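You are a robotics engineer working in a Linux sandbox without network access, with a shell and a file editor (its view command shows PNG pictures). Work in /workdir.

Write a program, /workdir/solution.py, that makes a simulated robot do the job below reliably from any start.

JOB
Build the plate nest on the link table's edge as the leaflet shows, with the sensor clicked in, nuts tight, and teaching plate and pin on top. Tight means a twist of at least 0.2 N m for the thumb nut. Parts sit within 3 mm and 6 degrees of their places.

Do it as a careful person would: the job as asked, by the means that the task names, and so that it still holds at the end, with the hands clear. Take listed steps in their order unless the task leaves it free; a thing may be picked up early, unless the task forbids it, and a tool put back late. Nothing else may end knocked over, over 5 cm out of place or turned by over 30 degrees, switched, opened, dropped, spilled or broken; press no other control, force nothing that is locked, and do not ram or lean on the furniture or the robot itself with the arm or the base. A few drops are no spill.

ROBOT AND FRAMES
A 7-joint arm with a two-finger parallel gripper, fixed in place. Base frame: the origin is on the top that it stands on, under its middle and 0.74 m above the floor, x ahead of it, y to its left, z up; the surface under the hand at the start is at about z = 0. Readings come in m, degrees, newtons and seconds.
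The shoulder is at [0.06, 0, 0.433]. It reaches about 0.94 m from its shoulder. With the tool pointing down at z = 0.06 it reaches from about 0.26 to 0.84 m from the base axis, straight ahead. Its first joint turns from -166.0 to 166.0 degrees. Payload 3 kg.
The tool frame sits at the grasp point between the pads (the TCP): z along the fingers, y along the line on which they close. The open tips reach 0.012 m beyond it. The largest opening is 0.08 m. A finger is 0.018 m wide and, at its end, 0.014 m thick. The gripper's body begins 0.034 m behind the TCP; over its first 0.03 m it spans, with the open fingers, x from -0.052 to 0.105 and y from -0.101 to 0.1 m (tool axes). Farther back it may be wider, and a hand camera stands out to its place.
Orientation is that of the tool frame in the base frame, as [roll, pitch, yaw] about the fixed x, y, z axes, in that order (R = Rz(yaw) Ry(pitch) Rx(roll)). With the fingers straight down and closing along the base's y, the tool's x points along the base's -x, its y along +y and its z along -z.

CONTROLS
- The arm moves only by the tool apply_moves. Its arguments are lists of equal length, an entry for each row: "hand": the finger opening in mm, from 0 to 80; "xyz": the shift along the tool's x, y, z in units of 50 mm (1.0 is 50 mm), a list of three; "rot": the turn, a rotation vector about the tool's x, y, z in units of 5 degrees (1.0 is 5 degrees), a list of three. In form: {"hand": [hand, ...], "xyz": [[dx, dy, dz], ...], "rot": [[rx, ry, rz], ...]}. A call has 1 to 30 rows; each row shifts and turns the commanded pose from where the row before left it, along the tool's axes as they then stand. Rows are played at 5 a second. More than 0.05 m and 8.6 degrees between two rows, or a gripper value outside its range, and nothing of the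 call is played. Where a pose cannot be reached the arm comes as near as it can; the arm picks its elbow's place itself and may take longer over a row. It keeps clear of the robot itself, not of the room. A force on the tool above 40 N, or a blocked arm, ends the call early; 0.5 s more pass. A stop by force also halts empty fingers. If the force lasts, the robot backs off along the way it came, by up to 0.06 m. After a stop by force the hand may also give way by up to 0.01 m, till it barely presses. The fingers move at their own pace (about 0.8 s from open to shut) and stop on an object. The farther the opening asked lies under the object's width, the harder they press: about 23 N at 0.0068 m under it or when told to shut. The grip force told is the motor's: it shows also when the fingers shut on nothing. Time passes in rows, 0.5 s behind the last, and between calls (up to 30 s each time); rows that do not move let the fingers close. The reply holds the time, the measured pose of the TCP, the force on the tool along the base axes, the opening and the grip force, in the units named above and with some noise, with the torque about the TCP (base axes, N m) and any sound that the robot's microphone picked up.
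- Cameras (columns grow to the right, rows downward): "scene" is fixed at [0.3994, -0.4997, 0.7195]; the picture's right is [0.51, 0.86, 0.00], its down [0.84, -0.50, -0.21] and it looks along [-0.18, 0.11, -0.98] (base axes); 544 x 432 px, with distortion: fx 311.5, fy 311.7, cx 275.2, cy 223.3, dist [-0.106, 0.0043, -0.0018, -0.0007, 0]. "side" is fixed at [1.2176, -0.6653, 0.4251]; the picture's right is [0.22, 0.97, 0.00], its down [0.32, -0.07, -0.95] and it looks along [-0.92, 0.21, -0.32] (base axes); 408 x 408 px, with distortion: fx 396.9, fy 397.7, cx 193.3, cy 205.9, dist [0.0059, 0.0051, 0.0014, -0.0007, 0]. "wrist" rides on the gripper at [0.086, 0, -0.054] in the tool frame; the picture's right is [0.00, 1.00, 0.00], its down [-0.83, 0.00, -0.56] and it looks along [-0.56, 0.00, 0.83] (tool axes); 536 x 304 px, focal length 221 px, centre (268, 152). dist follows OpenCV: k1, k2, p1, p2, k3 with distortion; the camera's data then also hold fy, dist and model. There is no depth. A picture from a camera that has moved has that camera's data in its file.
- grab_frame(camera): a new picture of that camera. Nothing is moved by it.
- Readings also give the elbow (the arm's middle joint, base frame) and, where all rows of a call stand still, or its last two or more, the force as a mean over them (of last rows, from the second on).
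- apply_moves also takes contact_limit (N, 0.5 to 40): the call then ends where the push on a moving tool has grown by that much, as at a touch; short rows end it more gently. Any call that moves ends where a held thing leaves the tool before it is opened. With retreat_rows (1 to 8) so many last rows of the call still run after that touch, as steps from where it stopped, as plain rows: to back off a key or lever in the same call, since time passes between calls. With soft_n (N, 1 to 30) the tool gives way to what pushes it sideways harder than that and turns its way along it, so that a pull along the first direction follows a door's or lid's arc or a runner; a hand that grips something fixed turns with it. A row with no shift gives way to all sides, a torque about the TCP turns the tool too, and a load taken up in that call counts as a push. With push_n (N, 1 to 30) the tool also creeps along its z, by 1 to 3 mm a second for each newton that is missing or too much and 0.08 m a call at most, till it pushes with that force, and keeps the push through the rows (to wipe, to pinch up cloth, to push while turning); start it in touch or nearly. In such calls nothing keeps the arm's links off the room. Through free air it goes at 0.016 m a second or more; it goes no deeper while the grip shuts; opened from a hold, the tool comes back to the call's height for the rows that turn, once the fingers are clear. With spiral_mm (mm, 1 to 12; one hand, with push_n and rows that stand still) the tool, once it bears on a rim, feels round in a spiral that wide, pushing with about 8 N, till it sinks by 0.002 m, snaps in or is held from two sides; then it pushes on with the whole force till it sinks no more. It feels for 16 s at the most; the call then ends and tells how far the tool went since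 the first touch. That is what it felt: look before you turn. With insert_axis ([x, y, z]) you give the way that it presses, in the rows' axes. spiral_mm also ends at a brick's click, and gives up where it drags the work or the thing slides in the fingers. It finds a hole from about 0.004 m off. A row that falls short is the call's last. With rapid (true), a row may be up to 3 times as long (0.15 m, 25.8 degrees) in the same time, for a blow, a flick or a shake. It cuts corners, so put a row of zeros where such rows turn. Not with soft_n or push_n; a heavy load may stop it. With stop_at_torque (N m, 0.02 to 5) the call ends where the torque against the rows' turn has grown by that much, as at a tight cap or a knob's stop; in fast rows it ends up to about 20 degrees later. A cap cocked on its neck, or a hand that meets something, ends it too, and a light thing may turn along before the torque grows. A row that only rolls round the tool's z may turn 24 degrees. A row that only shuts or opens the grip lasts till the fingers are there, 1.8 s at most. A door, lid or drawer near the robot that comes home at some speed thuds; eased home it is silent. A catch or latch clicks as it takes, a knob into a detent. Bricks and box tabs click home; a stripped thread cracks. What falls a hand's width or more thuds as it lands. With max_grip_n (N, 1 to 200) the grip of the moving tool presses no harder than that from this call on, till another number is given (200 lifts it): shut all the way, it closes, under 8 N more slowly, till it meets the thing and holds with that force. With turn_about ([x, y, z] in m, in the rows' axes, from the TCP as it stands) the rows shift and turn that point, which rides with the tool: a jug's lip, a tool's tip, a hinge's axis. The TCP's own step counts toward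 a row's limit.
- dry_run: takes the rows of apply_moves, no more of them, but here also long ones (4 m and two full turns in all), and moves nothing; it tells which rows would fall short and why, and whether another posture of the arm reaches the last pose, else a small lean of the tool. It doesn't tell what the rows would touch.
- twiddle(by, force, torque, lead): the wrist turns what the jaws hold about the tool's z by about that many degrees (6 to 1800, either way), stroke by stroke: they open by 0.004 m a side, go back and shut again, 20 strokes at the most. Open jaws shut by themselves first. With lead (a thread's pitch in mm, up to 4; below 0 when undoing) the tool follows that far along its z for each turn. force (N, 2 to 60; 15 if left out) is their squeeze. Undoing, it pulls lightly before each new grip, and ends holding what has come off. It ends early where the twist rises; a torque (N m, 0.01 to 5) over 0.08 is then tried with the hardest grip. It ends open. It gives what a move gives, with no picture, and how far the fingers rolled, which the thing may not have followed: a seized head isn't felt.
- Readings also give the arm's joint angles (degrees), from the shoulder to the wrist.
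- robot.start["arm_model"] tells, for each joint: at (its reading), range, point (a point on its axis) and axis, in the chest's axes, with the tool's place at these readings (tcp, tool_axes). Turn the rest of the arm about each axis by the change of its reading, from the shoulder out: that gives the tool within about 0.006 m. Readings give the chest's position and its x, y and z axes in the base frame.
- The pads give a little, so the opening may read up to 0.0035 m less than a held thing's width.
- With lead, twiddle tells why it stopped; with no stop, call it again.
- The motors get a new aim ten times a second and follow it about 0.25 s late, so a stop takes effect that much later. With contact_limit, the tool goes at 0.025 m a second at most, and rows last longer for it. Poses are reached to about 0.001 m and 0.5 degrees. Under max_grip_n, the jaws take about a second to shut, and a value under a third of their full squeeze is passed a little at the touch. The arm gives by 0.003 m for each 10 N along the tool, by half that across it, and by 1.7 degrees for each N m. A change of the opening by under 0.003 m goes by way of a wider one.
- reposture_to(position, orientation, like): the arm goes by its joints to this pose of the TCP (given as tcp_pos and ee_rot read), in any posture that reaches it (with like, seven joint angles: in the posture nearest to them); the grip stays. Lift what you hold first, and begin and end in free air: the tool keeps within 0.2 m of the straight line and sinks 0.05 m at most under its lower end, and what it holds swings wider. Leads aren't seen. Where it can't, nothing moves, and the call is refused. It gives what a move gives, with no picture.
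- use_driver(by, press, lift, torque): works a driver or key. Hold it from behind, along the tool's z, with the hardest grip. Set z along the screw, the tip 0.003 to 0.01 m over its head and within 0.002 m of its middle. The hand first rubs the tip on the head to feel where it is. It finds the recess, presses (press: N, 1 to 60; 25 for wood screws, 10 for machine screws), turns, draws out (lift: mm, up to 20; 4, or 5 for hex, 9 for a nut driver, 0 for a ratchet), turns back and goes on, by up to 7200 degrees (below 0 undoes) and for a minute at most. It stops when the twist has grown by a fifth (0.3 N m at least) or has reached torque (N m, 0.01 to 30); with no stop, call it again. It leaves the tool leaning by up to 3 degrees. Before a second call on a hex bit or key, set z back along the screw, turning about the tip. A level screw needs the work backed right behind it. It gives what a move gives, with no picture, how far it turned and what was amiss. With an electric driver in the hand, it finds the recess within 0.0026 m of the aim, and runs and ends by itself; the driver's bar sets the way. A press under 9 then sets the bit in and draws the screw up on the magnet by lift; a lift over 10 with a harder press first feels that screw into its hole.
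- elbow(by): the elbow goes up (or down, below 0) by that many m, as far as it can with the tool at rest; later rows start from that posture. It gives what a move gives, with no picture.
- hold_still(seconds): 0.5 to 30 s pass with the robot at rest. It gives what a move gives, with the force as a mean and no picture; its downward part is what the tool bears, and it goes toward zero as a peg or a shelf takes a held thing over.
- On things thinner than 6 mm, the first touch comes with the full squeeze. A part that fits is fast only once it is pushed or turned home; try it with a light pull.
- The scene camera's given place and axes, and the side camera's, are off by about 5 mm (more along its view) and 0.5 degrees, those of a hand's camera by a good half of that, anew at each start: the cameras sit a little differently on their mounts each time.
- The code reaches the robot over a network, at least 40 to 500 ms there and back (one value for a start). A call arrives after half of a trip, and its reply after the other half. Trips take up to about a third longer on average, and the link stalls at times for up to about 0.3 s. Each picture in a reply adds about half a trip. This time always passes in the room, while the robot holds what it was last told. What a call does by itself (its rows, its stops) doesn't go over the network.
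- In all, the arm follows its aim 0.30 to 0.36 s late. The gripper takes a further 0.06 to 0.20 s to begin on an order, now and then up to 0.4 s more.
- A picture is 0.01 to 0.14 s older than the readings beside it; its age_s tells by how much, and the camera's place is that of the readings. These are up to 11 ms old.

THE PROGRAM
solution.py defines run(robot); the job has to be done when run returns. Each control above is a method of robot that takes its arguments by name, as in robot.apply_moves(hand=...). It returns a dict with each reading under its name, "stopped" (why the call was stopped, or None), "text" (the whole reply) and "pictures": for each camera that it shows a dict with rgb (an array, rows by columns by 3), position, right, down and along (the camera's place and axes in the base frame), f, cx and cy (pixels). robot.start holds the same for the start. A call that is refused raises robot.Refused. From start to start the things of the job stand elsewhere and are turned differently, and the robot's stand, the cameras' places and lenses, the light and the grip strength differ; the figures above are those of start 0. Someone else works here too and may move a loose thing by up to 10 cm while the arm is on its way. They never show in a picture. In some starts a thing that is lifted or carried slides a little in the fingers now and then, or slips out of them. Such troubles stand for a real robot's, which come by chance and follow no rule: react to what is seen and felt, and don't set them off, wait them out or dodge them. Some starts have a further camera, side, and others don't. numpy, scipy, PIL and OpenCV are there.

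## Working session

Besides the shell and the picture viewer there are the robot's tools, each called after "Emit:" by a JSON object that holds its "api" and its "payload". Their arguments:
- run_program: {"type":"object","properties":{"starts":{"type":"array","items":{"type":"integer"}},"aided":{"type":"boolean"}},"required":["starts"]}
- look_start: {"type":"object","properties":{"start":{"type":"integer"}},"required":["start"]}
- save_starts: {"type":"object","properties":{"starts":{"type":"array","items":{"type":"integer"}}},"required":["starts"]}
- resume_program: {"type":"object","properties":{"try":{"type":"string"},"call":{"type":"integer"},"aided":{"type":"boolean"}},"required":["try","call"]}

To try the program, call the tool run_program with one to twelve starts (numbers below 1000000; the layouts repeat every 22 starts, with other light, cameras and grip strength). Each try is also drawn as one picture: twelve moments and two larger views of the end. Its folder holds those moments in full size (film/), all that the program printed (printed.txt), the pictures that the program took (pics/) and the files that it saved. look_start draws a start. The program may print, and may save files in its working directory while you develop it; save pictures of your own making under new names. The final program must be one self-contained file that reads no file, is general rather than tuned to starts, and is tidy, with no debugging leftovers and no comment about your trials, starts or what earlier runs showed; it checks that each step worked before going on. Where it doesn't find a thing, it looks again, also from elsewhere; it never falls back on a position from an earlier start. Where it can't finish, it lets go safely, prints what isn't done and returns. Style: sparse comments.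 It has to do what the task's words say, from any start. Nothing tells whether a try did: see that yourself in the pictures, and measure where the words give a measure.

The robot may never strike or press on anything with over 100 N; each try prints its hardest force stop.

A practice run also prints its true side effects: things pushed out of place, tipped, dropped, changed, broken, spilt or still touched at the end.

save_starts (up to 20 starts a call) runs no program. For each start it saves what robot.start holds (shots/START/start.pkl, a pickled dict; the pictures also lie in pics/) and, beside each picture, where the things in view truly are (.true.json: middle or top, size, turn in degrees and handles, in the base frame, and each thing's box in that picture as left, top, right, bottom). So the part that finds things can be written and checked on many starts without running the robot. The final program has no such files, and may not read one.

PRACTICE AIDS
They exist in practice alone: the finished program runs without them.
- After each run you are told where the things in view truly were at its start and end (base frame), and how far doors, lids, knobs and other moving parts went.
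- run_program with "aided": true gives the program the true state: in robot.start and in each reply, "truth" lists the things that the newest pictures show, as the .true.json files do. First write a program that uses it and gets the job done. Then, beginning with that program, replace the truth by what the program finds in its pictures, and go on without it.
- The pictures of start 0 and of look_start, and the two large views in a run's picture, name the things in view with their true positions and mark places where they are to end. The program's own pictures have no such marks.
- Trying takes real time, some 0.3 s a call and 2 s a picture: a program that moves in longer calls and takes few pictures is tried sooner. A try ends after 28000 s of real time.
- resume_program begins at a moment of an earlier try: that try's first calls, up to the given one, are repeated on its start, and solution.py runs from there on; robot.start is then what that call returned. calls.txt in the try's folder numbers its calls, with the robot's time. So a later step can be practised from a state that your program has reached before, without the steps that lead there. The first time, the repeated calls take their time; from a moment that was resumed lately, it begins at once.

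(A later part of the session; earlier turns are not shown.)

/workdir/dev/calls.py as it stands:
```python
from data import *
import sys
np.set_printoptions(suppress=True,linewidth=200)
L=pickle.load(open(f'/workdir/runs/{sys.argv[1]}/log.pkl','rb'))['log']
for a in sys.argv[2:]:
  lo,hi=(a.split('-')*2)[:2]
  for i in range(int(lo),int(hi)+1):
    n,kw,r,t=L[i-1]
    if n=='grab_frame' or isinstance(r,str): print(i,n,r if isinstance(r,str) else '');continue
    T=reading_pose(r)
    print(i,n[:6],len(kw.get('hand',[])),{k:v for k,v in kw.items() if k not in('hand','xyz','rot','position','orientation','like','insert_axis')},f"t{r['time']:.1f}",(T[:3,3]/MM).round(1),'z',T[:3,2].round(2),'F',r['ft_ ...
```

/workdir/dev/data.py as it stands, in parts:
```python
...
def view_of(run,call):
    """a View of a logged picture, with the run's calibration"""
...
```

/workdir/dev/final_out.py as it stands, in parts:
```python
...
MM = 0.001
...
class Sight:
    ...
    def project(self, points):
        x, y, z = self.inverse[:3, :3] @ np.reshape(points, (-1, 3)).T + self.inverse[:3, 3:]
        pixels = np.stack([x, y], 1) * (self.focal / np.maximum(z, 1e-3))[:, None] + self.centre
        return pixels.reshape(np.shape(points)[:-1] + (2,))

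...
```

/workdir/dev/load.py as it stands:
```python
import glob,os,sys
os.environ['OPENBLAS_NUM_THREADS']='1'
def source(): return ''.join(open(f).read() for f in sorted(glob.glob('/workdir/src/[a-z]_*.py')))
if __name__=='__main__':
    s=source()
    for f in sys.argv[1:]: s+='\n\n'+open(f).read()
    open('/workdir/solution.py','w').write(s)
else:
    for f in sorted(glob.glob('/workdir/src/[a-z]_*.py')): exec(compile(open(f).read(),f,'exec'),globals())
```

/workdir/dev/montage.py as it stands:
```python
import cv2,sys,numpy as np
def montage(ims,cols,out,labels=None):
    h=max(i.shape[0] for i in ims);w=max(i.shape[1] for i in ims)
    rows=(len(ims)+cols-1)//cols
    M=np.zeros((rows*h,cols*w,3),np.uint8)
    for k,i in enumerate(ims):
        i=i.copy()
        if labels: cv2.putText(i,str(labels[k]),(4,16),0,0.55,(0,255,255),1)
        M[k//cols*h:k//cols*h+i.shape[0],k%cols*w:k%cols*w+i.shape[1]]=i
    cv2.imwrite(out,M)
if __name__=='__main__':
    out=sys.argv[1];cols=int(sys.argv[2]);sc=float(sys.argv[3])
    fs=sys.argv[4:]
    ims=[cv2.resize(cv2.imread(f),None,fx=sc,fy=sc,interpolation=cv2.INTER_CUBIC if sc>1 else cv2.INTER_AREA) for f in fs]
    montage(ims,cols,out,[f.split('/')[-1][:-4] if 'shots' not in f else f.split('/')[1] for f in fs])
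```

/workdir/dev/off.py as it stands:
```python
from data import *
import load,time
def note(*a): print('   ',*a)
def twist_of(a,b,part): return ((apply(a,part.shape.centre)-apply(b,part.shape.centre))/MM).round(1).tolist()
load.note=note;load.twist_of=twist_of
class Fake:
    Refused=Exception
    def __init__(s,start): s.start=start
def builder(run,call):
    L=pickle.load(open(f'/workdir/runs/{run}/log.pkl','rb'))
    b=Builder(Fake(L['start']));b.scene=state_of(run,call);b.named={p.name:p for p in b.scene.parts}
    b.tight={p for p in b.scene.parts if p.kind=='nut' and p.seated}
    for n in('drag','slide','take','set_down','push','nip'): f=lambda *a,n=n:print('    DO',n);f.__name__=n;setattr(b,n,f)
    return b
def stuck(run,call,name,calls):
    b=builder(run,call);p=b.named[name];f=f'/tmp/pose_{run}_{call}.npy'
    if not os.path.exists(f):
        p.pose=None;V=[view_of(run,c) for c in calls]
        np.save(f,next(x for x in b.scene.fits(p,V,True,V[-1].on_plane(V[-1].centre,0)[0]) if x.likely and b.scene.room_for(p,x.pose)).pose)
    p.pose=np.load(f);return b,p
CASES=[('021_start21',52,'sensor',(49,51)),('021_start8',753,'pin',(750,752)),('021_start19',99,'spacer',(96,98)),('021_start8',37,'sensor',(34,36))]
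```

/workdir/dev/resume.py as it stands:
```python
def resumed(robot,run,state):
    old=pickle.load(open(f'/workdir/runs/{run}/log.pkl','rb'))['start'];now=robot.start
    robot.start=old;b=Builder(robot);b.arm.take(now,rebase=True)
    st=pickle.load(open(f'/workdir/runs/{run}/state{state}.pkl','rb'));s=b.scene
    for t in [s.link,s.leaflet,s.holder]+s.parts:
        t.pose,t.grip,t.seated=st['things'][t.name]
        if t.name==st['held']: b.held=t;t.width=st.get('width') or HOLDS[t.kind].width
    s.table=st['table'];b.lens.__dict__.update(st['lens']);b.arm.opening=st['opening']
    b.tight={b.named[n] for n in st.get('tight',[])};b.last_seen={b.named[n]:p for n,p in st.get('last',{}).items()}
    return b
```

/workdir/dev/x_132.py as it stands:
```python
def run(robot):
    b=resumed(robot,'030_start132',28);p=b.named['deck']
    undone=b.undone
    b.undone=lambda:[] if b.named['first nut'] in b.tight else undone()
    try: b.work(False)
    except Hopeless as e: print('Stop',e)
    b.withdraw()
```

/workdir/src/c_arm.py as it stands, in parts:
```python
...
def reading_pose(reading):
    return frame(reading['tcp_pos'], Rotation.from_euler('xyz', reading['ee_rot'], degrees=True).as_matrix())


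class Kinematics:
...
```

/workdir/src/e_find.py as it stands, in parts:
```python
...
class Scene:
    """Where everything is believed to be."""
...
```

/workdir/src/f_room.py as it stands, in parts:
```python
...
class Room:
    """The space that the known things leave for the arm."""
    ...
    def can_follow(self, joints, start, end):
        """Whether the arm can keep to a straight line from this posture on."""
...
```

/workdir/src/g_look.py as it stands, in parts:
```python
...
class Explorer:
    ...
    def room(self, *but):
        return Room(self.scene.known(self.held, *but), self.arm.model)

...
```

```bash
cd /workdir && cat > dev/t40.py <<'E'
from off import *
import glob
n=0
for f in sorted(glob.glob('/workdir/runs/0[23]*/log.pkl')):
    L=pickle.load(open(f,'rb'))
    if 'arm_model' not in L['start']: continue
    m=Kinematics(L['start']);room=Room([Scene().stand],m);G=L['log']
    for i in range(len(G)-1):
        if G[i][0]=='reposture_to' and G[i+1][0]=='apply_moves' and isinstance(G[i][2],dict) and isinstance(G[i+1][2],dict) and not G[i][2]['stopped']:
            kw=G[i][1];a=reading_pose(dict(tcp_pos=kw['position'],ee_rot=kw['orientation']));e=reading_pose(G[i+1][2]);n+=1
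            if not room.can_follow(np.radians(kw['like']),a,e): print(f[14:27],i+1,np.round(kw['like']),G[i+1][2]['joint angles'])
print(n)
E
python3 dev/t40.py; python3 dev/load.py dev/resume.py dev/x_132.py dev/rec.py
```

```text
027_start121/ 81 [-32. -26.  -7. 169.  -5.  37.  70.] [-136.4, -64.0, 126.3, 167.6, 120.5, 56.9, -19.6]
034_start132/ 74 [-150.  -58.   -7.  172.  -16.   70.  118.] [-150.0, -57.4, -5.5, 173.8, -15.0, 68.0, 118.7]
427
```

Emit:
{"api": "resume_program", "payload": {"try": "030_start132", "call": 28}}

```text
start 132: the program ran to its end; ended at 534 s after 225 calls; force stops 2, the hardest at 40 N; side effects: none; picture: runs/035_start132/film.png
truly, at the start (base frame, m): height spacer middle [0.059, -0.31, 0.009], turned -179.0 degrees; nest deck middle [0.035, -0.192, 0.005], turned -176.0 degrees; corner guide middle [0.68, -0.52, 0.022], turned -105.0 degrees; corner guide middle [0.622, -0.535, 0.022], turned -26.0 degrees; corner guide middle [0.426, -0.524, 0.022], turned -104.0 degrees; corner guide middle [0.471, -0.556, 0.022], turned -5.0 degrees; teaching plate middle [0.542, -0.298, 0.015], turned -16.0 degrees; teaching pin middle [0.398, -0.444, 0.025], turned -105.0 degrees; plate sensor middle [0.727, -0.307, 0.018], turned 177.0 degrees; thumb nut middle [0.203, -0.487, 0.009], turned 57.0 degrees; thumb nut middle [0.366, -0.393, 0.009], turned -44.0 degrees; leaflet middle [0.368, -0.11, 0.133], turned -2.0 degrees
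truly, at the end (base frame, m): height spacer middle [0.3, -0.35, 0.061], turned -180.0 degrees; nest deck middle [0.3, -0.35, 0.075], turned 180.0 degrees; corner guide middle [0.68, -0.52, 0.022], turned -105.0 degrees; corner guide middle [0.622, -0.535, 0.022], turned -26.0 degrees; corner guide middle [0.426, -0.524, 0.022], turned -104.0 degrees; corner guide middle [0.471, -0.556, 0.022], turned -5.0 degrees; teaching plate middle [0.542, -0.298, 0.015], turned -16.0 degrees; teaching pin middle [0.398, -0.444, 0.025], turned -105.0 degrees; plate sensor middle [0.3, -0.35, 0.063], turned -152.0 degrees; thumb nut middle [0.203, -0.487, 0.009], turned 57.0 degrees; thumb nut middle [0.27, -0.35, 0.088], turned 71.0 degrees; leaflet middle [0.368, -0.11, 0.133], turned -2.0 degrees; parts holder middle [0.6, -0.43, 0.01], turned 0.0 degrees
Trying again: the held thing left the tool.
Trying again: the held thing left the tool.
Trying again: the held thing left the tool.
cpu 33 real 555 calls 225
```

```bash
cd /workdir && sed -e 's/np.float64//g' runs/035*/notes.txt | cut -c1-200 | grep -E "deck|STOP.*40 N|TROUBLE|slid|dragged" | head -60; python3 dev/calls.py 027_start121 78-88 | cut -c1-200;  grep -E "^\[(7[0-9]|8[0-9])\]" runs/027_start121/notes.txt | cut -c1-170
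```

```text
[3] deck e0.68 c0.65 px894 at [  51.9 -141.4   -0. ] up1.00
[5] deck e0.71 c0.68 px1365 at [  52.  -141.4   -0. ] up1.00
[5] OUT deck inf None None
[5] NUDGE deck slide (24, array([-150., -125.,    0.]))
[8] hover deck e0.67 c0.69 px1064 at [  52.6 -140.8    0. ] up1.00 1 [0.6 0.6 0. ]
[12] STOP apply_moves stopped in row 21: the force on the tool passed its limit at 40 N (the readings are from after the stop); the commanded pose is now the meas
[12] slid [-44.7 -38.    0.7] [-150. -125.    0.]
[21] TROUBLE the held thing left the tool
[26] deck e0.79 c0.79 px1008 at [  12.4 -173.6   -0. ] up1.00
[28] deck e0.80 c0.79 px1810 at [  12.4 -173.7   -0. ] up1.00
[34] OUT deck inf None None
[34] NUDGE deck slide (12, array([-162., -112.,    0.]))
[38] hover deck e0.70 c0.71 px1208 at [  12.4 -173.2   -0. ] up1.00 1 [0.  0.4 0. ]
[42] STOP apply_moves stopped in row 17: the force on the tool passed its limit at 40 N (the readings are from after the stop); the commanded pose is now the meas
[42] slid [-34.8 -24.7   0.7] [-162. -112.    0.]
[63] deck e0.75 c0.84 px1063 at [ -14.8 -191.9   -0. ] up1.00
[65] deck e0.78 c0.81 px1866 at [ -14.7 -192.    -0. ] up1.00
[98] PLAN deck inf None
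[98] OUT deck inf None ('drag', ((56.7, -40, 5), ((1.0), (-1.8369701987210297e-16), (0.0)), -10, 0, 0), [-87.5, -162.5, 0.0, 0.0, 0.0, 0.0])
[101] hover deck e0.70 c0.73 px1263 at [ -14.3 -192.5   -0. ] up1.00 1 [ 0.4 -0.5 -0. ]
[103] at deck e0.70 c0.65 px2518 at [ -14.6 -192.1   -0.4] up1.00 [-0.3  0.3 -0.4] arm [ 1.6 -0.8  1.3]
[105] dragged 32.9 [1.1, -0.4, -2.1]
[108] hover deck e0.69 c0.76 px1094 at [ -95.6 -332.5   -0. ] up1.00 1 [ 6.9 18.5 -2.5]
[108] PLAN deck 0.6 ((0, 0, 0), 0.0)
[111] hover deck e0.75 c0.78 px1541 at [ -95.7 -332.    -0. ] up1.00 1 [-0.1  0.5 -0. ]
[113] at deck e0.69 c0.79 px3698 at [ -95.6 -331.9   -0.5] up1.00 [ 0.   0.  -0.5] arm [-0.7  0.6 -1.6]
[123] seat deck e0.75 c0.80 px1549 at [ 299.5 -349.4   69.4] up1.00 [-0.4  0.6 -0.3] 0.3 proud e0.39 [0.4 0.6 0.2]
[132] TROUBLE the held thing left the tool
[146] TROUBLE the held thing left the tool
78 apply_ 4 {} t156.4 [ 349.7 -399.9  139.1] z [-0.  0. -1.] F [0.9, 0.9, 0.6] T [-0.01, -0.03, 0.03] gap 57.9  
79 grab_frame 
80 apply_ 4 {} t159.4 [ 347.4 -399.9  288.2] z [-0.  0. -1.] F [0.6, -0.3, -0.4] T [-0.01, -0.02, -0.02] gap 39.9  
81 repost 0 {} t161.3 [ 313.  -199.9  289.8] z [-0.  0. -1.] F [0.0, -0.2, -1.0] T [0.03, -0.01, 0.0] gap 39.9  
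82 apply_ 8 {} t165.8 [ 165.8 -198.    77.2] z [-0. -0. -1.] F [0.5, -0.6, 0.5] T [-0.01, -0.02, -0.01] gap 39.9  
83 grab_frame 
84 apply_ 3 {'contact_limit': 6} t169.6 [ 162.9 -198.9   14.5] z [-0. -0. -1.] F [-0.1, -0.3, 0.7] T [0.05, 0.01, -0.02] gap 39.9  
85 grab_frame 
86 apply_ 2 {} t171.2 [ 163.  -198.9   14.6] z [-0. -0. -1.] F [0.7, -0.3, 0.7] T [0.01, 0.0, 0.01] gap 26.6  
87 apply_ 5 {'contact_limit': 15} t174.3 [ 163.3 -198.5   66.8] z [-0. -0. -1.] F [0.1, 0.1, -0.1] T [0.0, -0.03, -0.02] gap 26.6  
88 apply_ 2 {} t175.6 [ 200.7 -196.6  120.4] z [-0. -0. -1.] F [0.3, -1.5, -1.8] T [0.02, -0.01, -0.03] gap 26.6  
[70] gap 49.9 20.9
[74] grip  e0.67 [0.1, -0.0, -0.1, 0.1, -0.1, 0.2] e0.67 [0.1, -0.0, -0.1, 0.1, -0.1, 0.2] e0.67 [0.1, -0.0, -0.1, 0.1, -0.1, 0.2]
[74] base link table e0.79 c0.87 px239 at [ 349.3 -400.7   -1. ] up1.00 [-0.6 -0.8 -1. ]
[76] STOP apply_moves stopped in row 4: it sank and bears again, or is held from two sides; the commanded pose is now the measured one
[76] press [0.7 0.6 0.4] []
[79] seat deck e0.74 c0.55 px1515 at [ 350.4 -400.5   69.2] up1.00 [ 0.3 -0.6 -0.6] 0.4 proud e0.74 [ 0.3 -0.6 -0.6]
[79] PLAN first nut 3.9 ((0, 3, 0), 0.0)
[83] hover first nut e0.46 c0.96 px198 at [ 163.4 -201.8    0. ] up1.00 1 [-1.1  0.8  0. ]
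[85] at first nut e0.47 c0.98 px500 at [ 1.632e+02 -2.020e+02 -2.000e-01] up1.00 [-0.2 -0.1 -0.2] arm [-0.3 -1.2 -0.2]
[86] gap 26.6 21.6
```

```bash
cd /workdir && cp -r src bak/src_036 && python3 dev/load.py dev/rec.py
```

```text
(no output)
```

Emit:
{"api": "run_program", "payload": {"starts": [145,146,147,148,149,150,151,152,153,155,156,157]}}

```text
start 145: the program ran to its end; ended at 745 s after 347 calls; force stops 0; side effects: none; picture: runs/036_start145/film.png
truly, at the start (base frame, m): height spacer middle [0.446, -0.501, 0.009], turned 44.0 degrees; nest deck middle [0.29, -0.559, 0.005], turned 65.0 degrees; corner guide middle [0.443, 0.084, 0.022], turned -7.0 degrees; corner guide middle [0.419, -0.186, 0.022], turned -121.0 degrees; corner guide middle [0.468, -0.058, 0.022], turned 112.0 degrees; corner guide middle [0.335, -0.191, 0.022], turned 79.0 degrees; teaching plate middle [0.222, -0.1, 0.015], turned -36.0 degrees; teaching pin middle [0.372, -0.315, 0.025], turned -110.0 degrees; plate sensor middle [0.383, 0.128, 0.018], turned 135.0 degrees; thumb nut middle [0.395, -0.271, 0.009], turned -12.0 degrees; thumb nut middle [0.452, -0.419, 0.009], turned -36.0 degrees; parts holder middle [0.38, -0.05, 0.01], turned 90.0 degrees
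truly, at the end (base frame, m): height spacer middle [0.3, -0.35, 0.061], turned -90.0 degrees; nest deck middle [0.3, -0.35, 0.075], turned -90.0 degrees; corner guide middle [0.341, -0.411, 0.09], turned -90.0 degrees; corner guide middle [0.26, -0.411, 0.089], turned -180.0 degrees; corner guide middle [0.34, -0.288, 0.089], turned 0.0 degrees; corner guide middle [0.26, -0.288, 0.089], turned 90.0 degrees; teaching plate middle [0.3, -0.349, 0.116], turned 90.0 degrees; teaching pin middle [0.299, -0.349, 0.136], turned -47.0 degrees; plate sensor middle [0.3, -0.35, 0.063], turned 76.0 degrees; thumb nut middle [0.3, -0.38, 0.088], turned 5.0 degrees; thumb nut middle [0.3, -0.32, 0.088], turned -26.0 degrees; leaflet middle [0.095, -0.473, 0.133], turned 89.0 degrees; parts holder middle [0.38, -0.05, 0.01], turned 90.0 degrees
Trying again: the plate could not be got at.
The plate nest is built.
cpu 36 real 820 calls 347

start 146: the program ran to its end; ended at 878 s after 419 calls; force stops 0; side effects: none; picture: runs/036_start146/film.png
truly, at the start (base frame, m): height spacer middle [0.741, 0.345, 0.009], turned 175.0 degrees; nest deck middle [0.851, 0.18, 0.005], turned -86.0 degrees; corner guide middle [0.465, 0.451, 0.022], turned -163.0 degrees; corner guide middle [0.267, 0.265, 0.022], turned 102.0 degrees; corner guide middle [0.394, 0.422, 0.022], turned -28.0 degrees; corner guide middle [0.415, 0.238, 0.011], turned -70.0 degrees; teaching plate middle [0.295, 0.167, 0.015], turned -178.0 degrees; teaching pin middle [0.406, 0.172, 0.025], turned -50.0 degrees; plate sensor middle [0.122, 0.443, 0.018], turned 141.0 degrees; thumb nut middle [0.172, 0.476, 0.009], turned 54.0 degrees; thumb nut middle [0.493, 0.343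, 0.009], turned -164.0 degrees; parts holder middle [0.25, 0.38, 0.01], turned 180.0 degrees
truly, at the end (base frame, m): height spacer middle [0.55, 0.3, 0.061], turned -180.0 degrees; nest deck middle [0.55, 0.3, 0.075], turned 180.0 degrees; corner guide middle [0.488, 0.26, 0.089], turned 180.0 degrees; corner guide middle [0.611, 0.26, 0.089], turned -90.0 degrees; corner guide middle [0.488, 0.34, 0.089], turned 90.0 degrees; corner guide middle [0.612, 0.341, 0.089], turned 0.0 degrees; teaching plate middle [0.549, 0.3, 0.116], turned 180.0 degrees; teaching pin middle [0.549, 0.3, 0.136], turned 25.0 degrees; plate sensor middle [0.55, 0.3, 0.063], turned -9.0 degrees; thumb nut middle [0.52, 0.3, 0.088], turned 43.0 degrees; thumb nut middle [0.58, 0.3, 0.088], turned 138.0 degrees; leaflet middle [0.554, -0.008, 0.133], turned -178.0 degrees; parts holder middle [0.25, 0.38, 0.01], turned 180.0 degrees
Trying again: the red guide is not where it was.
The plate nest is built.
cpu 49 real 946 calls 419

start 147: the program ran to its end; ended at 782 s after 323 calls; force stops 0; side effects: none; picture: runs/036_start147/film.png
truly, at the start (base frame, m): height spacer middle [0.723, -0.038, 0.009], turned 34.0 degrees; nest deck middle [0.748, -0.268, 0.005], turned -67.0 degrees; corner guide middle [0.587, -0.049, 0.022], turned -136.0 degrees; corner guide middle [0.483, 0.016, 0.022], turned 162.0 degrees; corner guide middle [0.643, -0.137, 0.022], turned 174.0 degrees; corner guide middle [0.283, 0.116, 0.022], turned 76.0 degrees; teaching plate middle [0.397, -0.049, 0.015], turned -126.0 degrees; teaching pin middle [0.41, -0.24, 0.025], turned 4.0 degrees; plate sensor middle [0.504, 0.212, 0.018], turned 162.0 degrees;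 thumb nut middle [0.357, -0.159, 0.009], turned 33.0 degrees; thumb nut middle [0.311, 0.279, 0.009], turned 22.0 degrees; parts holder middle [0.41, 0.127, 0.01], turned 135.0 degrees
truly, at the end (base frame, m): height spacer middle [0.565, -0.141, 0.061], turned -45.0 degrees; nest deck middle [0.566, -0.141, 0.075], turned 135.0 degrees; corner guide middle [0.551, -0.069, 0.089], turned 45.0 degrees; corner guide middle [0.581, -0.214, 0.089], turned -135.0 degrees; corner guide middle [0.494, -0.126, 0.089], turned 136.0 degrees; corner guide middle [0.638, -0.156, 0.089], turned -45.0 degrees; teaching plate middle [0.566, -0.14, 0.116], turned -45.0 degrees; teaching pin middle [0.566, -0.14, 0.136], turned 155.0 degrees; plate sensor middle [0.566, -0.141, 0.063], turned 147.0 degrees; thumb nut middle [0.587, -0.163, 0.088], turned 141.0 degrees; thumb nut middle [0.544, -0.12, 0.088], turned -38.0 degrees; leaflet middle [0.384, -0.422, 0.133], turned 136.0 degrees; parts holder middle [0.41, 0.127, 0.01], turned 135.0 degrees
Trying again: there is no free way for the arm.
The plate nest is built.
cpu 28 real 830 calls 323

start 148: the program ran to its end; ended at 651 s after 311 calls; force stops 0; side effects: none; picture: runs/036_start148/film.png
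truly, at the start (base frame, m): height spacer middle [0.432, -0.505, 0.009], turned 73.0 degrees; nest deck middle [0.298, -0.711, 0.005], turned 0.0 degrees; corner guide middle [0.424, -0.38, 0.022], turned -178.0 degrees; corner guide middle [0.467, -0.183, 0.022], turned -139.0 degrees; corner guide middle [0.505, -0.125, 0.022], turned -138.0 degrees; corner guide middle [0.492, -0.286, 0.022], turned 139.0 degrees; teaching plate middle [0.254, -0.135, 0.015], turned 93.0 degrees; teaching pin middle [0.38, -0.294, 0.025], turned -116.0 degrees; plate sensor middle [0.244, -0.231, 0.018], turned -155.0 degrees; thumb nut middle [0.35, -0.488, 0.009], turned -10.0 degrees; thumb nut middle [0.49, -0.009, 0.009], turned -75.0 degrees; parts holder middle [0.38, -0.15, 0.01], turned 90.0 degrees
truly, at the end (base frame, m): height spacer middle [0.3, -0.45, 0.061], turned -90.0 degrees; nest deck middle [0.3, -0.45, 0.075], turned -90.0 degrees; corner guide middle [0.34, -0.389, 0.089], turned 0.0 degrees; corner guide middle [0.259, -0.512, 0.09], turned 180.0 degrees; corner guide middle [0.259, -0.388, 0.089], turned 90.0 degrees; corner guide middle [0.34, -0.512, 0.089], turned -90.0 degrees; teaching plate middle [0.299, -0.449, 0.116], turned 90.0 degrees; teaching pin middle [0.299, -0.449, 0.136], turned -147.0 degrees; plate sensor middle [0.3, -0.45, 0.063], turned 176.0 degrees; thumb nut middle [0.3, -0.48, 0.088], turned 13.0 degrees; thumb nut middle [0.3, -0.42, 0.088], turned -89.0 degrees; leaflet middle [0.061, -0.444, 0.133], turned 86.0 degrees; parts holder middle [0.38, -0.15, 0.01], turned 90.0 degrees
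The plate nest is built.
cpu 30 real 722 calls 311

start 149: the program ran to its end; ended at 639 s after 313 calls; force stops 0; side effects: none; picture: runs/036_start149/film.png
truly, at the start (base frame, m): height spacer middle [0.54, -0.309, 0.009], turned 163.0 degrees; nest deck middle [0.64, -0.448, 0.005], turned -94.0 degrees; corner guide middle [0.339, -0.24, 0.022], turned -175.0 degrees; corner guide middle [0.355, -0.005, 0.022], turned 5.0 degrees; corner guide middle [0.296, 0.289, 0.022], turned -165.0 degrees; corner guide middle [0.207, 0.253, 0.022], turned 100.0 degrees; teaching plate middle [0.203, -0.052, 0.015], turned -151.0 degrees; teaching pin middle [0.27, 0.245, 0.025], turned -24.0 degrees; plate sensor middle [0.414, 0.112, 0.018], turned -106.0 degrees; thumb nut middle [0.265, -0.213, 0.009], turned 52.0 degrees; thumb nut middle [0.666, -0.16, 0.009], turned -84.0 degrees; leaflet middle [0.233, -0.41, 0.133], turned 143.0 degrees
truly, at the end (base frame, m): height spacer middle [0.424, -0.141, 0.061], turned 135.0 degrees; nest deck middle [0.424, -0.142, 0.075], turned 135.0 degrees; corner guide middle [0.352, -0.127, 0.089], turned 135.0 degrees; corner guide middle [0.439, -0.214, 0.089], turned -135.0 degrees; corner guide middle [0.496, -0.157, 0.089], turned -45.0 degrees; corner guide middle [0.409, -0.07, 0.089], turned 45.0 degrees; teaching plate middle [0.424, -0.143, 0.116], turned -45.0 degrees; teaching pin middle [0.424, -0.143, 0.136], turned -40.0 degrees; plate sensor middle [0.424, -0.141, 0.063], turned -121.0 degrees; thumb nut middle [0.445, -0.163, 0.088], turned 43.0 degrees; thumb nut middle [0.403, -0.12, 0.088], turned -37.0 degrees; leaflet middle [0.233, -0.41, 0.133], turned 143.0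 degrees; parts holder middle [0.269, 0.127, 0.01], turned 135.0 degrees
The plate nest is built.
cpu 38 real 745 calls 313

start 150: the program ran to its end; ended at 768 s after 354 calls; force stops 0; side effects: none; picture: runs/036_start150/film.png
truly, at the start (base frame, m): height spacer middle [0.758, -0.245, 0.009], turned -175.0 degrees; nest deck middle [0.725, -0.483, 0.005], turned 80.0 degrees; corner guide middle [0.645, -0.113, 0.022], turned -122.0 degrees; corner guide middle [0.466, 0.185, 0.022], turned -141.0 degrees; corner guide middle [0.635, -0.026, 0.022], turned -21.0 degrees; corner guide middle [0.308, 0.222, 0.022], turned 48.0 degrees; teaching plate middle [0.265, -0.12, 0.015], turned 55.0 degrees; teaching pin middle [0.517, 0.035, 0.025], turned 119.0 degrees; plate sensor middle [0.322, 0.035, 0.018], turned 141.0 degrees; thumb nut middle [0.379, -0.133, 0.009], turned 30.0 degrees; thumb nut middle [0.549, -0.07, 0.009], turned 46.0 degrees; leaflet middle [0.335, -0.459, 0.133], turned 137.0 degrees
truly, at the end (base frame, m): height spacer middle [0.53, -0.177, 0.061], turned 134.0 degrees; nest deck middle [0.53, -0.177, 0.075], turned -45.0 degrees; corner guide middle [0.516, -0.104, 0.089], turned 44.0 degrees; corner guide middle [0.545, -0.249, 0.089], turned -136.0 degrees; corner guide middle [0.458, -0.161, 0.089], turned 134.0 degrees; corner guide middle [0.602, -0.192, 0.089], turned -45.0 degrees; teaching plate middle [0.53, -0.177, 0.116], turned 134.0 degrees; teaching pin middle [0.53, -0.177, 0.136], turned 149.0 degrees; plate sensor middle [0.53, -0.177, 0.063], turned 51.0 degrees; thumb nut middle [0.509, -0.156, 0.088], turned 41.0 degrees; thumb nut middle [0.552, -0.198, 0.088],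 turned 3.0 degrees; leaflet middle [0.335, -0.459, 0.133], turned 137.0 degrees; parts holder middle [0.375, 0.092, 0.01], turned 135.0 degrees
Trying again: the held thing left the tool.
Trying again: the third black guide is not where it was.
The plate nest is built.
cpu 41 real 835 calls 354

start 151: the program ran to its end; ended at 978 s after 380 calls; force stops 0; side effects: none; picture: runs/036_start151/film.png
truly, at the start (base frame, m): height spacer middle [0.502, -0.606, 0.009], turned 55.0 degrees; nest deck middle [0.253, -0.627, 0.005], turned 27.0 degrees; corner guide middle [0.339, -0.212, 0.022], turned 170.0 degrees; corner guide middle [0.226, -0.21, 0.022], turned -107.0 degrees; corner guide middle [0.421, -0.591, 0.022], turned 156.0 degrees; corner guide middle [0.46, -0.339, 0.022], turned -75.0 degrees; teaching plate middle [0.266, -0.105, 0.015], turned 88.0 degrees; teaching pin middle [0.475, -0.27, 0.025], turned 19.0 degrees; plate sensor middle [0.328, -0.263, 0.018], turned 93.0 degrees; thumb nut middle [0.465, -0.494, 0.009], turned -45.0 degrees; thumb nut middle [0.53, -0.186, 0.009], turned 178.0 degrees; leaflet middle [0.013, -0.457, 0.133], turned 94.0 degrees
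truly, at the end (base frame, m): height spacer middle [0.35, -0.4, 0.061], turned -89.0 degrees; nest deck middle [0.35, -0.4, 0.075], turned -90.0 degrees; corner guide middle [0.295, -0.189, 0.022], turned 179.0 degrees; corner guide middle [0.31, -0.461, 0.089], turned -180.0 degrees; corner guide middle [0.421, -0.591, 0.022], turned 156.0 degrees; corner guide middle [0.309, -0.338, 0.089], turned 91.0 degrees; teaching plate middle [0.441, 0.14, 0.015], turned 180.0 degrees; teaching pin middle [0.475, -0.27, 0.025], turned 19.0 degrees; plate sensor middle [0.35, -0.4, 0.063], turned 124.0 degrees; thumb nut middle [0.35, -0.43, 0.088], turned -107.0 degrees; thumb nut middle [0.35, -0.37, 0.088], turned 148.0 degrees; leaflet middle [0.013, -0.457, 0.133], turned 94.0 degrees
Trying again: the held thing left the tool.
Trying again: the second black guide lies another way round.
Trying again: the second black guide cannot be reached.
Trying again: the second black guide cannot be reached.
Trying again: the second black guide cannot be reached.
Stopping: the second black guide is nowhere to be seen.
Not done: second black guide, third black guide, plate, pin
cpu 256 real 1083 calls 380

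start 152: the program ran to its end; ended at 694 s after 331 calls; force stops 0; side effects: none; picture: runs/036_start152/film.png
truly, at the start (base frame, m): height spacer middle [0.306, 0.08, 0.009], turned 66.0 degrees; nest deck middle [0.173, 0.24, 0.005], turned -38.0 degrees; corner guide middle [0.766, 0.392, 0.022], turned 99.0 degrees; corner guide middle [0.688, 0.329, 0.022], turned 166.0 degrees; corner guide middle [0.357, 0.459, 0.022], turned -13.0 degrees; corner guide middle [0.632, 0.296, 0.022], turned -91.0 degrees; teaching plate middle [0.511, 0.584, 0.015], turned -137.0 degrees; teaching pin middle [0.43, 0.127, 0.025], turned 165.0 degrees; plate sensor middle [0.493, 0.323, 0.018], turned -96.0 degrees; thumb nut middle [0.574, 0.283, 0.009], turned -7.0 degrees; thumb nut middle [0.396, 0.197, 0.009], turned 152.0 degrees
truly, at the end (base frame, m): height spacer middle [0.389, 0.318, 0.061], turned 45.0 degrees; nest deck middle [0.389, 0.319, 0.075], turned 45.0 degrees; corner guide middle [0.374, 0.246, 0.09], turned -135.0 degrees; corner guide middle [0.316, 0.304, 0.09], turned 135.0 degrees; corner guide middle [0.404, 0.391, 0.089], turned 45.0 degrees; corner guide middle [0.461, 0.334, 0.089], turned -45.0 degrees; teaching plate middle [0.389, 0.32, 0.116], turned -135.0 degrees; teaching pin middle [0.389, 0.32, 0.136], turned 180.0 degrees; plate sensor middle [0.389, 0.318, 0.063], turned -156.0 degrees; thumb nut middle [0.368, 0.297, 0.088], turned 51.0 degrees; thumb nut middle [0.41, 0.339, 0.088], turned -85.0 degrees; leaflet middle [0.171, 0.564, 0.133], turned 42.0 degrees; parts holder middle [0.658, 0.474, 0.01], turned 45.0 degrees
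The plate nest is built.
cpu 30 real 792 calls 331

start 153: the program ran to its end; ended at 674 s after 314 calls; force stops 0; side effects: none; picture: runs/036_start153/film.png
truly, at the start (base frame, m): height spacer middle [0.658, 0.442, 0.009], turned -67.0 degrees; nest deck middle [0.811, 0.239, 0.005], turned -163.0 degrees; corner guide middle [0.56, 0.351, 0.022], turned 163.0 degrees; corner guide middle [0.24, 0.289, 0.022], turned 100.0 degrees; corner guide middle [0.534, 0.443, 0.022], turned -154.0 degrees; corner guide middle [0.311, 0.509, 0.022], turned -40.0 degrees; teaching plate middle [0.43, 0.458, 0.015], turned -72.0 degrees; teaching pin middle [0.088, 0.394, 0.025], turned -169.0 degrees; plate sensor middle [0.215, 0.485, 0.018], turned -113.0 degrees; thumb nut middle [0.304, 0.289, 0.009], turned -71.0 degrees; thumb nut middle [0.054, 0.343, 0.009], turned 23.0 degrees; leaflet middle [0.575, -0.021, 0.133], turned 179.0 degrees
truly, at the end (base frame, m): height spacer middle [0.55, 0.3, 0.061], turned -179.0 degrees; nest deck middle [0.55, 0.3, 0.075], turned 179.0 degrees; corner guide middle [0.488, 0.261, 0.089], turned 180.0 degrees; corner guide middle [0.61, 0.258, 0.09], turned -91.0 degrees; corner guide middle [0.489, 0.341, 0.089], turned 89.0 degrees; corner guide middle [0.612, 0.339, 0.09], turned -1.0 degrees; teaching plate middle [0.549, 0.3, 0.116], turned 179.0 degrees; teaching pin middle [0.549, 0.301, 0.136], turned 89.0 degrees; plate sensor middle [0.55, 0.3, 0.063], turned 97.0 degrees; thumb nut middle [0.58, 0.3, 0.088], turned -61.0 degrees; thumb nut middle [0.52, 0.3, 0.088], turned 171.0 degrees; leaflet middle [0.575, -0.021, 0.133], turned 179.0 degrees; parts holder middle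 [0.25, 0.38, 0.01], turned 180.0 degrees
The plate nest is built.
cpu 21 real 754 calls 314

start 155: the program ran to its end; ended at 727 s after 338 calls; force stops 0; side effects: none; picture: runs/036_start155/film.png
truly, at the start (base frame, m): height spacer middle [0.282, 0.271, 0.009], turned -174.0 degrees; nest deck middle [-0.033, 0.312, 0.005], turned 68.0 degrees; corner guide middle [0.397, 0.655, 0.022], turned 12.0 degrees; corner guide middle [0.39, 0.328, 0.022], turned -81.0 degrees; corner guide middle [0.583, 0.482, 0.022], turned 112.0 degrees; corner guide middle [0.313, 0.368, 0.022], turned -81.0 degrees; teaching plate middle [0.301, 0.602, 0.015], turned 131.0 degrees; teaching pin middle [0.376, 0.372, 0.025], turned -12.0 degrees; plate sensor middle [0.607, 0.648, 0.018], turned -118.0 degrees; thumb nut middle [0.438, 0.356, 0.009], turned 9.0 degrees; thumb nut middle [0.662, 0.521, 0.009], turned -5.0 degrees; leaflet middle [-0.001, 0.626, 0.133], turned 43.0 degrees; parts holder middle [0.516, 0.544, 0.01], turned 45.0 degrees
truly, at the end (base frame, m): height spacer middle [0.247, 0.389, 0.061], turned 45.0 degrees; nest deck middle [0.247, 0.389, 0.075], turned -135.0 degrees; corner guide middle [0.232, 0.317, 0.089], turned -135.0 degrees; corner guide middle [0.175, 0.375, 0.089], turned 135.0 degrees; corner guide middle [0.32, 0.404, 0.089], turned -45.0 degrees; corner guide middle [0.263, 0.462, 0.089], turned 45.0 degrees; teaching plate middle [0.247, 0.39, 0.116], turned 45.0 degrees; teaching pin middle [0.247, 0.391, 0.136], turned -116.0 degrees; plate sensor middle [0.247, 0.389, 0.063], turned 62.0 degrees; thumb nut middle [0.226, 0.368, 0.088], turned 71.0 degrees; thumb nut middle [0.269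, 0.41, 0.088], turned -36.0 degrees; leaflet middle [-0.001, 0.626, 0.133], turned 43.0 degrees; parts holder middle [0.516, 0.544, 0.01], turned 45.0 degrees
The plate nest is built.
cpu 43 real 795 calls 338

start 156: the program ran to its end; ended at 640 s after 304 calls; force stops 0; side effects: none; picture: runs/036_start156/film.png
truly, at the start (base frame, m): height spacer middle [0.838, -0.138, 0.009], turned -143.0 degrees; nest deck middle [0.768, -0.329, 0.005], turned 157.0 degrees; corner guide middle [0.729, 0.067, 0.022], turned 158.0 degrees; corner guide middle [0.477, -0.181, 0.022], turned 99.0 degrees; corner guide middle [0.653, 0.059, 0.022], turned 11.0 degrees; corner guide middle [0.422, 0.312, 0.022], turned -15.0 degrees; teaching plate middle [0.382, 0.036, 0.015], turned 149.0 degrees; teaching pin middle [0.759, -0.096, 0.025], turned 168.0 degrees; plate sensor middle [0.263, 0.291, 0.018], turned 162.0 degrees; thumb nut middle [0.73, -0.048, 0.009], turned 21.0 degrees; thumb nut middle [0.661, -0.063, 0.009], turned 109.0 degrees; leaflet middle [0.432, -0.374, 0.133], turned 142.0 degrees
truly, at the end (base frame, m): height spacer middle [0.601, -0.106, 0.061], turned 135.0 degrees; nest deck middle [0.601, -0.106, 0.075], turned 135.0 degrees; corner guide middle [0.673, -0.121, 0.089], turned -45.0 degrees; corner guide middle [0.615, -0.179, 0.089], turned -135.0 degrees; corner guide middle [0.528, -0.091, 0.089], turned 135.0 degrees; corner guide middle [0.585, -0.034, 0.089], turned 45.0 degrees; teaching plate middle [0.601, -0.105, 0.116], turned 135.0 degrees; teaching pin middle [0.6, -0.105, 0.136], turned 137.0 degrees; plate sensor middle [0.601, -0.106, 0.063], turned 87.0 degrees; thumb nut middle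 [0.58, -0.085, 0.088], turned -79.0 degrees; thumb nut middle [0.622, -0.127, 0.088], turned 174.0 degrees; leaflet middle [0.432, -0.374, 0.133], turned 142.0 degrees; parts holder middle [0.445, 0.163, 0.01], turned 135.0 degrees
The plate nest is built.
cpu 23 real 733 calls 304

start 157: the program ran to its end; ended at 843 s after 328 calls; force stops 0; side effects: none; picture: runs/036_start157/film.png
truly, at the start (base frame, m): height spacer middle [0.401, 0.274, 0.009], turned -47.0 degrees; nest deck middle [0.289, 0.089, 0.005], turned -158.0 degrees; corner guide middle [0.375, 0.463, 0.022], turned -50.0 degrees; corner guide middle [0.444, 0.505, 0.022], turned -13.0 degrees; corner guide middle [0.264, 0.758, 0.022], turned -93.0 degrees; corner guide middle [0.502, 0.722, 0.022], turned 167.0 degrees; teaching plate middle [0.172, 0.63, 0.015], turned 30.0 degrees; teaching pin middle [0.483, 0.65, 0.025], turned 73.0 degrees; plate sensor middle [0.318, 0.594, 0.018], turned 77.0 degrees; thumb nut middle [0.429, 0.588, 0.009], turned 100.0 degrees; thumb nut middle [0.436, 0.378, 0.009], turned 10.0 degrees; leaflet middle [-0.037, 0.485, 0.133], turned 94.0 degrees
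truly, at the end (base frame, m): height spacer middle [0.3, 0.45, 0.061], turned -89.0 degrees; nest deck middle [0.3, 0.45, 0.075], turned -90.0 degrees; corner guide middle [0.26, 0.511, 0.089], turned 90.0 degrees; corner guide middle [0.26, 0.388, 0.089], turned -180.0 degrees; corner guide middle [0.341, 0.511, 0.089], turned 0.0 degrees; corner guide middle [0.341, 0.388, 0.089], turned -90.0 degrees; teaching plate middle [0.301, 0.45, 0.116], turned 90.0 degrees; teaching pin middle [0.301, 0.451, 0.136], turned 73.0 degrees; plate sensor middle [0.3, 0.45, 0.063], turned 92.0 degrees; thumb nut middle [0.3, 0.48, 0.088], turned 98.0 degrees; thumb nut middle [0.3, 0.42, 0.088], turned -43.0 degrees; leaflet middle [-0.037, 0.485, 0.133], turned 94.0 degrees; parts holder middle [0.38, 0.75, 0.01], turned 90.0 degrees
The plate nest is built.
cpu 18 real 857 calls 328
```

```bash
cd /workdir && sed -e 's/np.float64//g' runs/036_start151/notes.txt | cut -c1-200 | grep -vE "^\[[0-9]+\] (turn|base|press|gap|down)" | tail -90
```

```text
[230] STOP apply_moves stopped in row 3: the torque grew by the amount asked; the commanded pose is now the measured one
[235] seat second nut e0.47 c0.97 px228 at [ 349.9 -370.1   80.1] up1.00 [-0.1 -0.   0.3] 0.5 proud e0.48 [-0.  -0.4  0.9]
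[235] PLAN red guide 0.7 ((0, 0, 0), 0.0)
[238] hover red guide e0.58 c0.98 px352 at [ 225.9 -209.9   -0. ] up1.00 1 [ 0.2  0.5 -0. ]
[240] at red guide e0.64 c0.99 px746 at [ 2.258e+02 -2.098e+02 -2.000e-01] up1.00 [-0.   0.1 -0.2] arm [ 2.6 -0.3  1. ]
[246] grip  e0.61 [-0.1, -0.0, -0.0, -0.0, -0.0, -0.1] e0.34 [-0.1, -0.0, 1.6, -0.0, -0.2, 0.1] e0.61 [-0.1, -0.0, 0.0, -0.0, 0.1, -0.1]
[248] STOP apply_moves stopped in row 4: it sank and bears again, or is held from two sides; the commanded pose is now the measured one
[251] seat red guide e0.61 c0.97 px314 at [ 310.3 -461.3   67.6] up1.00 [ 0.2  0.3 -0.2] 0.5 proud e0.31 [-0.9  0.1  1.7]
[251] PLAN first black guide 1.9 ((10, 0, 0), 0.0)
[254] hover first black guide e0.61 c0.98 px375 at [ 460.6 -338.6    0. ] up1.00 1 [ 0.3 -0.1  0. ]
[256] at first black guide e0.49 c0.99 px904 at [ 4.606e+02 -3.386e+02 -2.000e-01] up1.00 [-0.   0.  -0.2] arm [-0.3  0.4  1.4]
[262] grip  e0.26 [0.1, 0.0, -0.0, 0.0, 0.3, -0.9] e0.27 [-0.4, 0.1, 0.8, -0.0, 0.4, -1.3] e0.24 [-8.2, -0.3, -12.1, -0.1, 12.1, -0.1]
[264] STOP apply_moves stopped in row 4: it sank and bears again, or is held from two sides; the commanded pose is now the measured one
[267] seat first black guide e0.51 c0.97 px401 at [ 309.5 -338.3   67.9] up1.00 [-0.1  0.5  0.1] 0.9 proud e0.33 [1.7 0.5 4. ]
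[267] PLAN second black guide 0.9 ((0, 0, 0), 0.0)
[271] hover second black guide e0.54 c0.96 px400 at [ 339.2 -212.2    0. ] up1.00 1 [-0.4 -0.7  0. ]
[273] at second black guide e0.54 c0.98 px936 at [ 3.394e+02 -2.123e+02 -2.000e-01] up1.00 [ 0.2 -0.1 -0.2] arm [-0.   1.2 -1.4]
[277] STOP reposture_to the held thing left the tool; the commanded pose is now the measured one
[277] TROUBLE the held thing left the tool
[280] second black guide e0.42 c0.95 px233 at [ 332.  -214.1   42.6] up-1.00
[282] second black guide e0.44 c0.97 px512 at [ 331.9 -213.7   42.6] up-1.00
[282] PLAN second black guide inf None
[282] OUT second black guide inf None None
[282] OUT plate 0.9 (False, (10, 0, 0), 0.0) None
[285] hover plate e0.52 c0.97 px1066 at [ 266.2 -104.8   -0. ] up1.00 1 [ 0.2 -0.6 -0. ]
[287] at plate e0.62 c0.99 px2526 at [ 2.661e+02 -1.048e+02 -2.000e-01] up1.00 [-0.1  0.  -0.2] arm [-0.4 -0.8 -1.5]
[294] grip  e0.67 [-0.2, 0.1, 0.0, 0.1, -0.4, -0.3] e0.52 [-0.4, 0.1, 0.7, -0.1, 1.2, -0.1] e0.67 [-0.2, 0.1, 0.0, 0.1, -0.4, -0.3]
[296] STOP apply_moves stopped in row 12: the force on the tool changed by as much as was asked; the commanded pose now lies on the row's line, as far along as the
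[298] PLAN second black guide inf None
[298] OUT second black guide inf None None
[298] PLAN second black guide inf None
[298] OUT second black guide inf None None
[298] NUDGE second black guide slide None
[298] NUDGE second black guide nip (0, array([-38.,  25.,   0.]))
[302] hover second black guide e0.40 c0.96 px380 at [ 331.7 -213.8   42.6] up-1.00 1 [-0.4 -0.5 -0. ]
[304] at second black guide e0.46 c0.98 px997 at [ 332.  -213.6   42.2] up-1.00 [ 0.3  0.2 -0.4] arm [-0.3  1.3 -0.6]
[304] other way e0.59 c0.99 px943 at [ 331.9 -213.6   42.2] up-1.00
[304] TROUBLE the second black guide lies another way round
[306] PLAN second black guide inf None
[306] OUT second black guide inf None None
[306] NUDGE second black guide slide None
[306] NUDGE second black guide nip (0, array([-38.,  25.,   0.]))
[309] hover second black guide e0.51 c0.99 px747 at [ 332.  -213.5   42.2] up-1.00 2 [ 0.   0.1 -0. ]
[311] at second black guide e0.58 c0.99 px1293 at [ 332.1 -213.4   41.9] up-1.00 [ 0.1  0.1 -0.3] arm [-0.7 -0.4  0.3]
[313] nipped 31.099999999999998 [-36.4  25.3  -0.3] [-38.  25.   0.]
[318] second black guide e0.52 c0.95 px230 at [ 294.3 -188.7   42.6] up-1.00
[320] second black guide e0.45 c0.97 px505 at [ 294.6 -188.8   42.6] up-1.00
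[320] PLAN second black guide inf None
[320] OUT second black guide inf None None
[320] NUDGE second black guide slide None
[320] NUDGE second black guide nip None
[320] NUDGE second black guide push None
[320] TROUBLE the second black guide cannot be reached
[320] second black guide e0.45 c0.97 px505 at [ 294.6 -188.8   42.6] up-1.00
[322] second black guide e0.43 c0.97 px801 at [ 294.7 -189.    42.6] up-1.00
[322] PLAN second black guide inf None
[322] OUT second black guide inf None None
[322] NUDGE second black guide slide None
[322] NUDGE second black guide nip None
[322] NUDGE second black guide push None
[322] TROUBLE the second black guide cannot be reached
[322] second black guide e0.43 c0.97 px801 at [ 294.7 -189.    42.6] up-1.00
[324] second black guide e0.46 c0.98 px987 at [ 294.7 -189.    42.6] up-1.00
[324] PLAN second black guide inf None
[324] OUT second black guide inf None None
[324] NUDGE second black guide slide None
[324] NUDGE second black guide nip None
[324] NUDGE second black guide push None
[324] TROUBLE the second black guide cannot be reached
[324] second black guide e0.38 c0.93 px95 at [-65.7 -83.8   8. ] up0.64
[324] second black guide e0.16 c0.95 px480 at [ 357.4 -320.    55.8] up-0.00
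[326] second black guide e0.17 c0.90 px217 at [ -48.7 -107.2   -0. ] up1.00
[326] second black guide e0.18 c0.87 px215 at [ -46.4 -114.6   10.9] up-0.00
[328] second black guide None
[330] second black guide e0.16 c0.84 px355 at [ 279.9 -498.5   44.9] up1.00
[332] second black guide e0.23 c0.72 px429 at [ 256.5 -486.4   55.8] up-0.00
[334] second black guide None
[337] second black guide e0.15 c0.90 px130 at [125.6 175.5  10.9] up0.00
[337] second black guide None
[342] second black guide None
[347] second black guide None
[349] second black guide e0.14 c0.98 px983 at [ 286.4 -504.8   55.8] up-0.00
[351] second black guide None
[354] second black guide None
[357] second black guide None
[361] second black guide None
[364] second black guide None
[369] second black guide None
[374] second black guide None
[377] second black guide None
```

View /workdir/runs/036_start151/film.png

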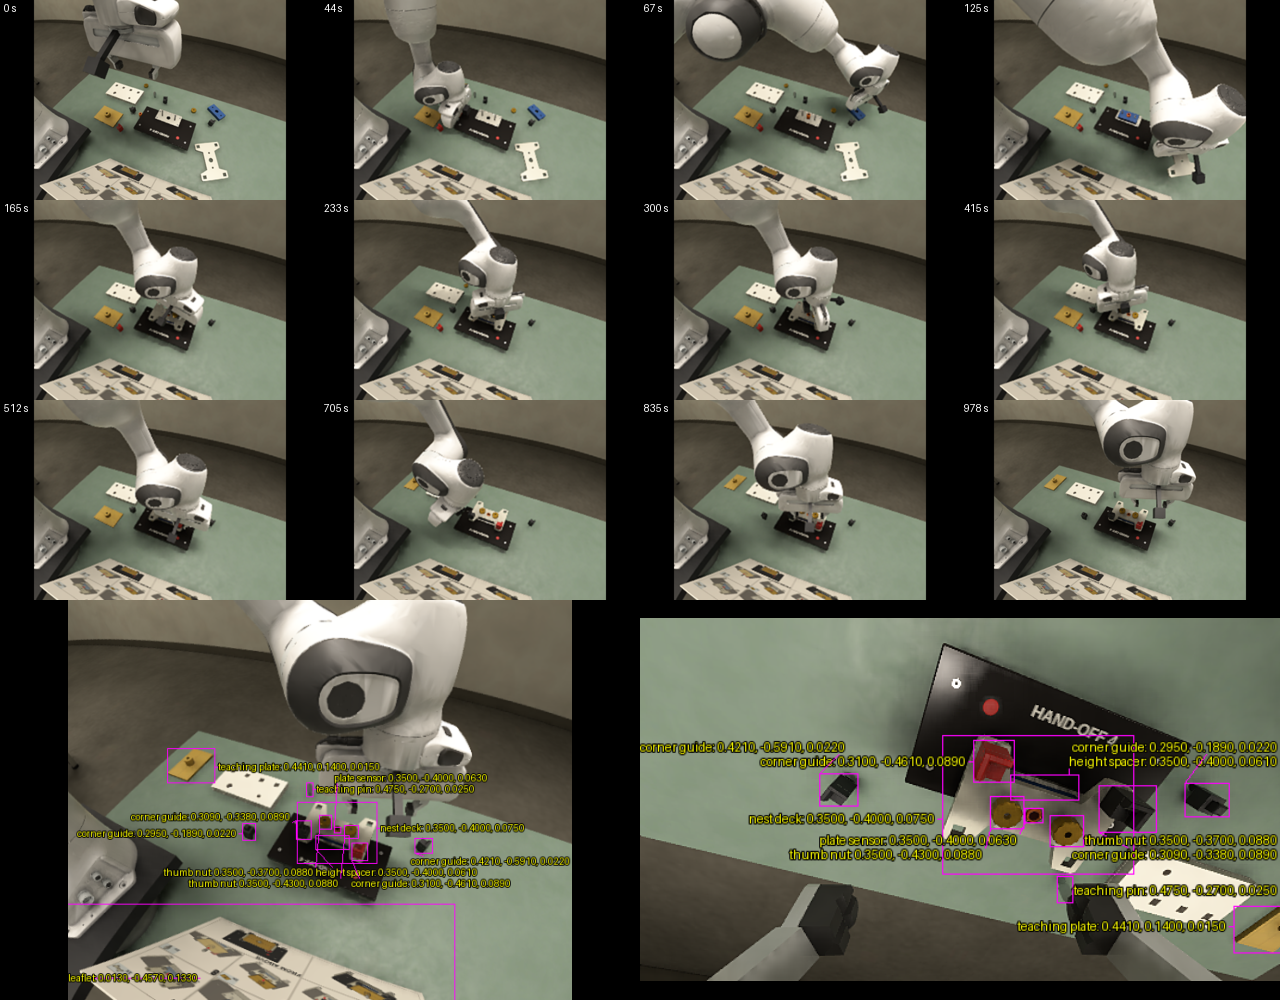

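```bash
cd /workdir && cat > dev/t41.py <<'E'
from off import *
from montage import montage
run='036_start151'
ims=[]
for c,P in ((271,(339,-212,22)),(282,(332,-214,22)),(302,(332,-214,22)),(304,(332,-214,22)),(322,(294.7,-189,22)),(324,(294.7,-189,22))):
    v=view_of(run,c);q=v.project(np.array([P])*MM)[0].astype(int)
    im=(255*(v.image[...,::-1]/255)**0.45).astype(np.uint8)
    im=cv2.copyMakeBorder(im,60,60,60,60,0)[q[1]:q[1]+120,q[0]:q[0]+120]
    ims.append(cv2.resize(im,None,fx=3.5,fy=3.5,interpolation=cv2.INTER_CUBIC))
montage(ims,3,'view/m.png')
E
python3 dev/t41.py; ls runs/036_start151/state*; python3 dev/calls.py 036_start151 273-279 | cut -c1-200
```

```text
runs/036_start151/state165.pkl
runs/036_start151/state18.pkl
runs/036_start151/state180.pkl
runs/036_start151/state235.pkl
runs/036_start151/state251.pkl
runs/036_start151/state267.pkl
runs/036_start151/state277.pkl
runs/036_start151/state282.pkl
runs/036_start151/state298.pkl
runs/036_start151/state306.pkl
runs/036_start151/state315.pkl
runs/036_start151/state320.pkl
runs/036_start151/state322.pkl
runs/036_start151/state324.pkl
runs/036_start151/state34.pkl
runs/036_start151/state49.pkl
runs/036_start151/state65.pkl
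runs/036_start151/state80.pkl
273 grab_frame 
274 apply_ 2 {} t562.3 [ 340.3 -212.3   28.4] z [-0.  0. -1.] F [-0.1, -0.2, -0.8] T [0.01, -0.01, 0.01] gap 21.6  
275 apply_ 5 {'contact_limit': 15} t565.5 [ 338.6 -212.7   78.9] z [-0.  0. -1.] F [0.0, -1.1, -0.8] T [0.03, 0.04, 0.01] gap 21.6  
276 apply_ 1 {} t566.6 [ 337.7 -212.6  118. ] z [-0.  0. -1.] F [0.4, -0.2, -0.4] T [0.02, 0.02, -0.06] gap 21.6  
277 repost 0 {} t570.2 [ 374.9 -286.5  121.9] z [-0.  0. -1.] F [-0.3, -0.5, 0.4] T [-0.03, -0.04, -0.02] gap 0.1  the held thing left the tool; the commanded pose is now the 
278 apply_ 1 {} t572.1 [ 374.7 -286.   121.9] z [-0.  0. -1.] F [-0.7, 0.5, 0.3] T [0.02, 0.0, 0.01] gap 79.8  
279 repost 0 {} t574.8 [ 326.8 -203.2  172.3] z [-0.04  0.08 -1.  ] F [-0.5, 0.6, 0.1] T [-0.01, -0.01, 0.02] gap 79.8  
```

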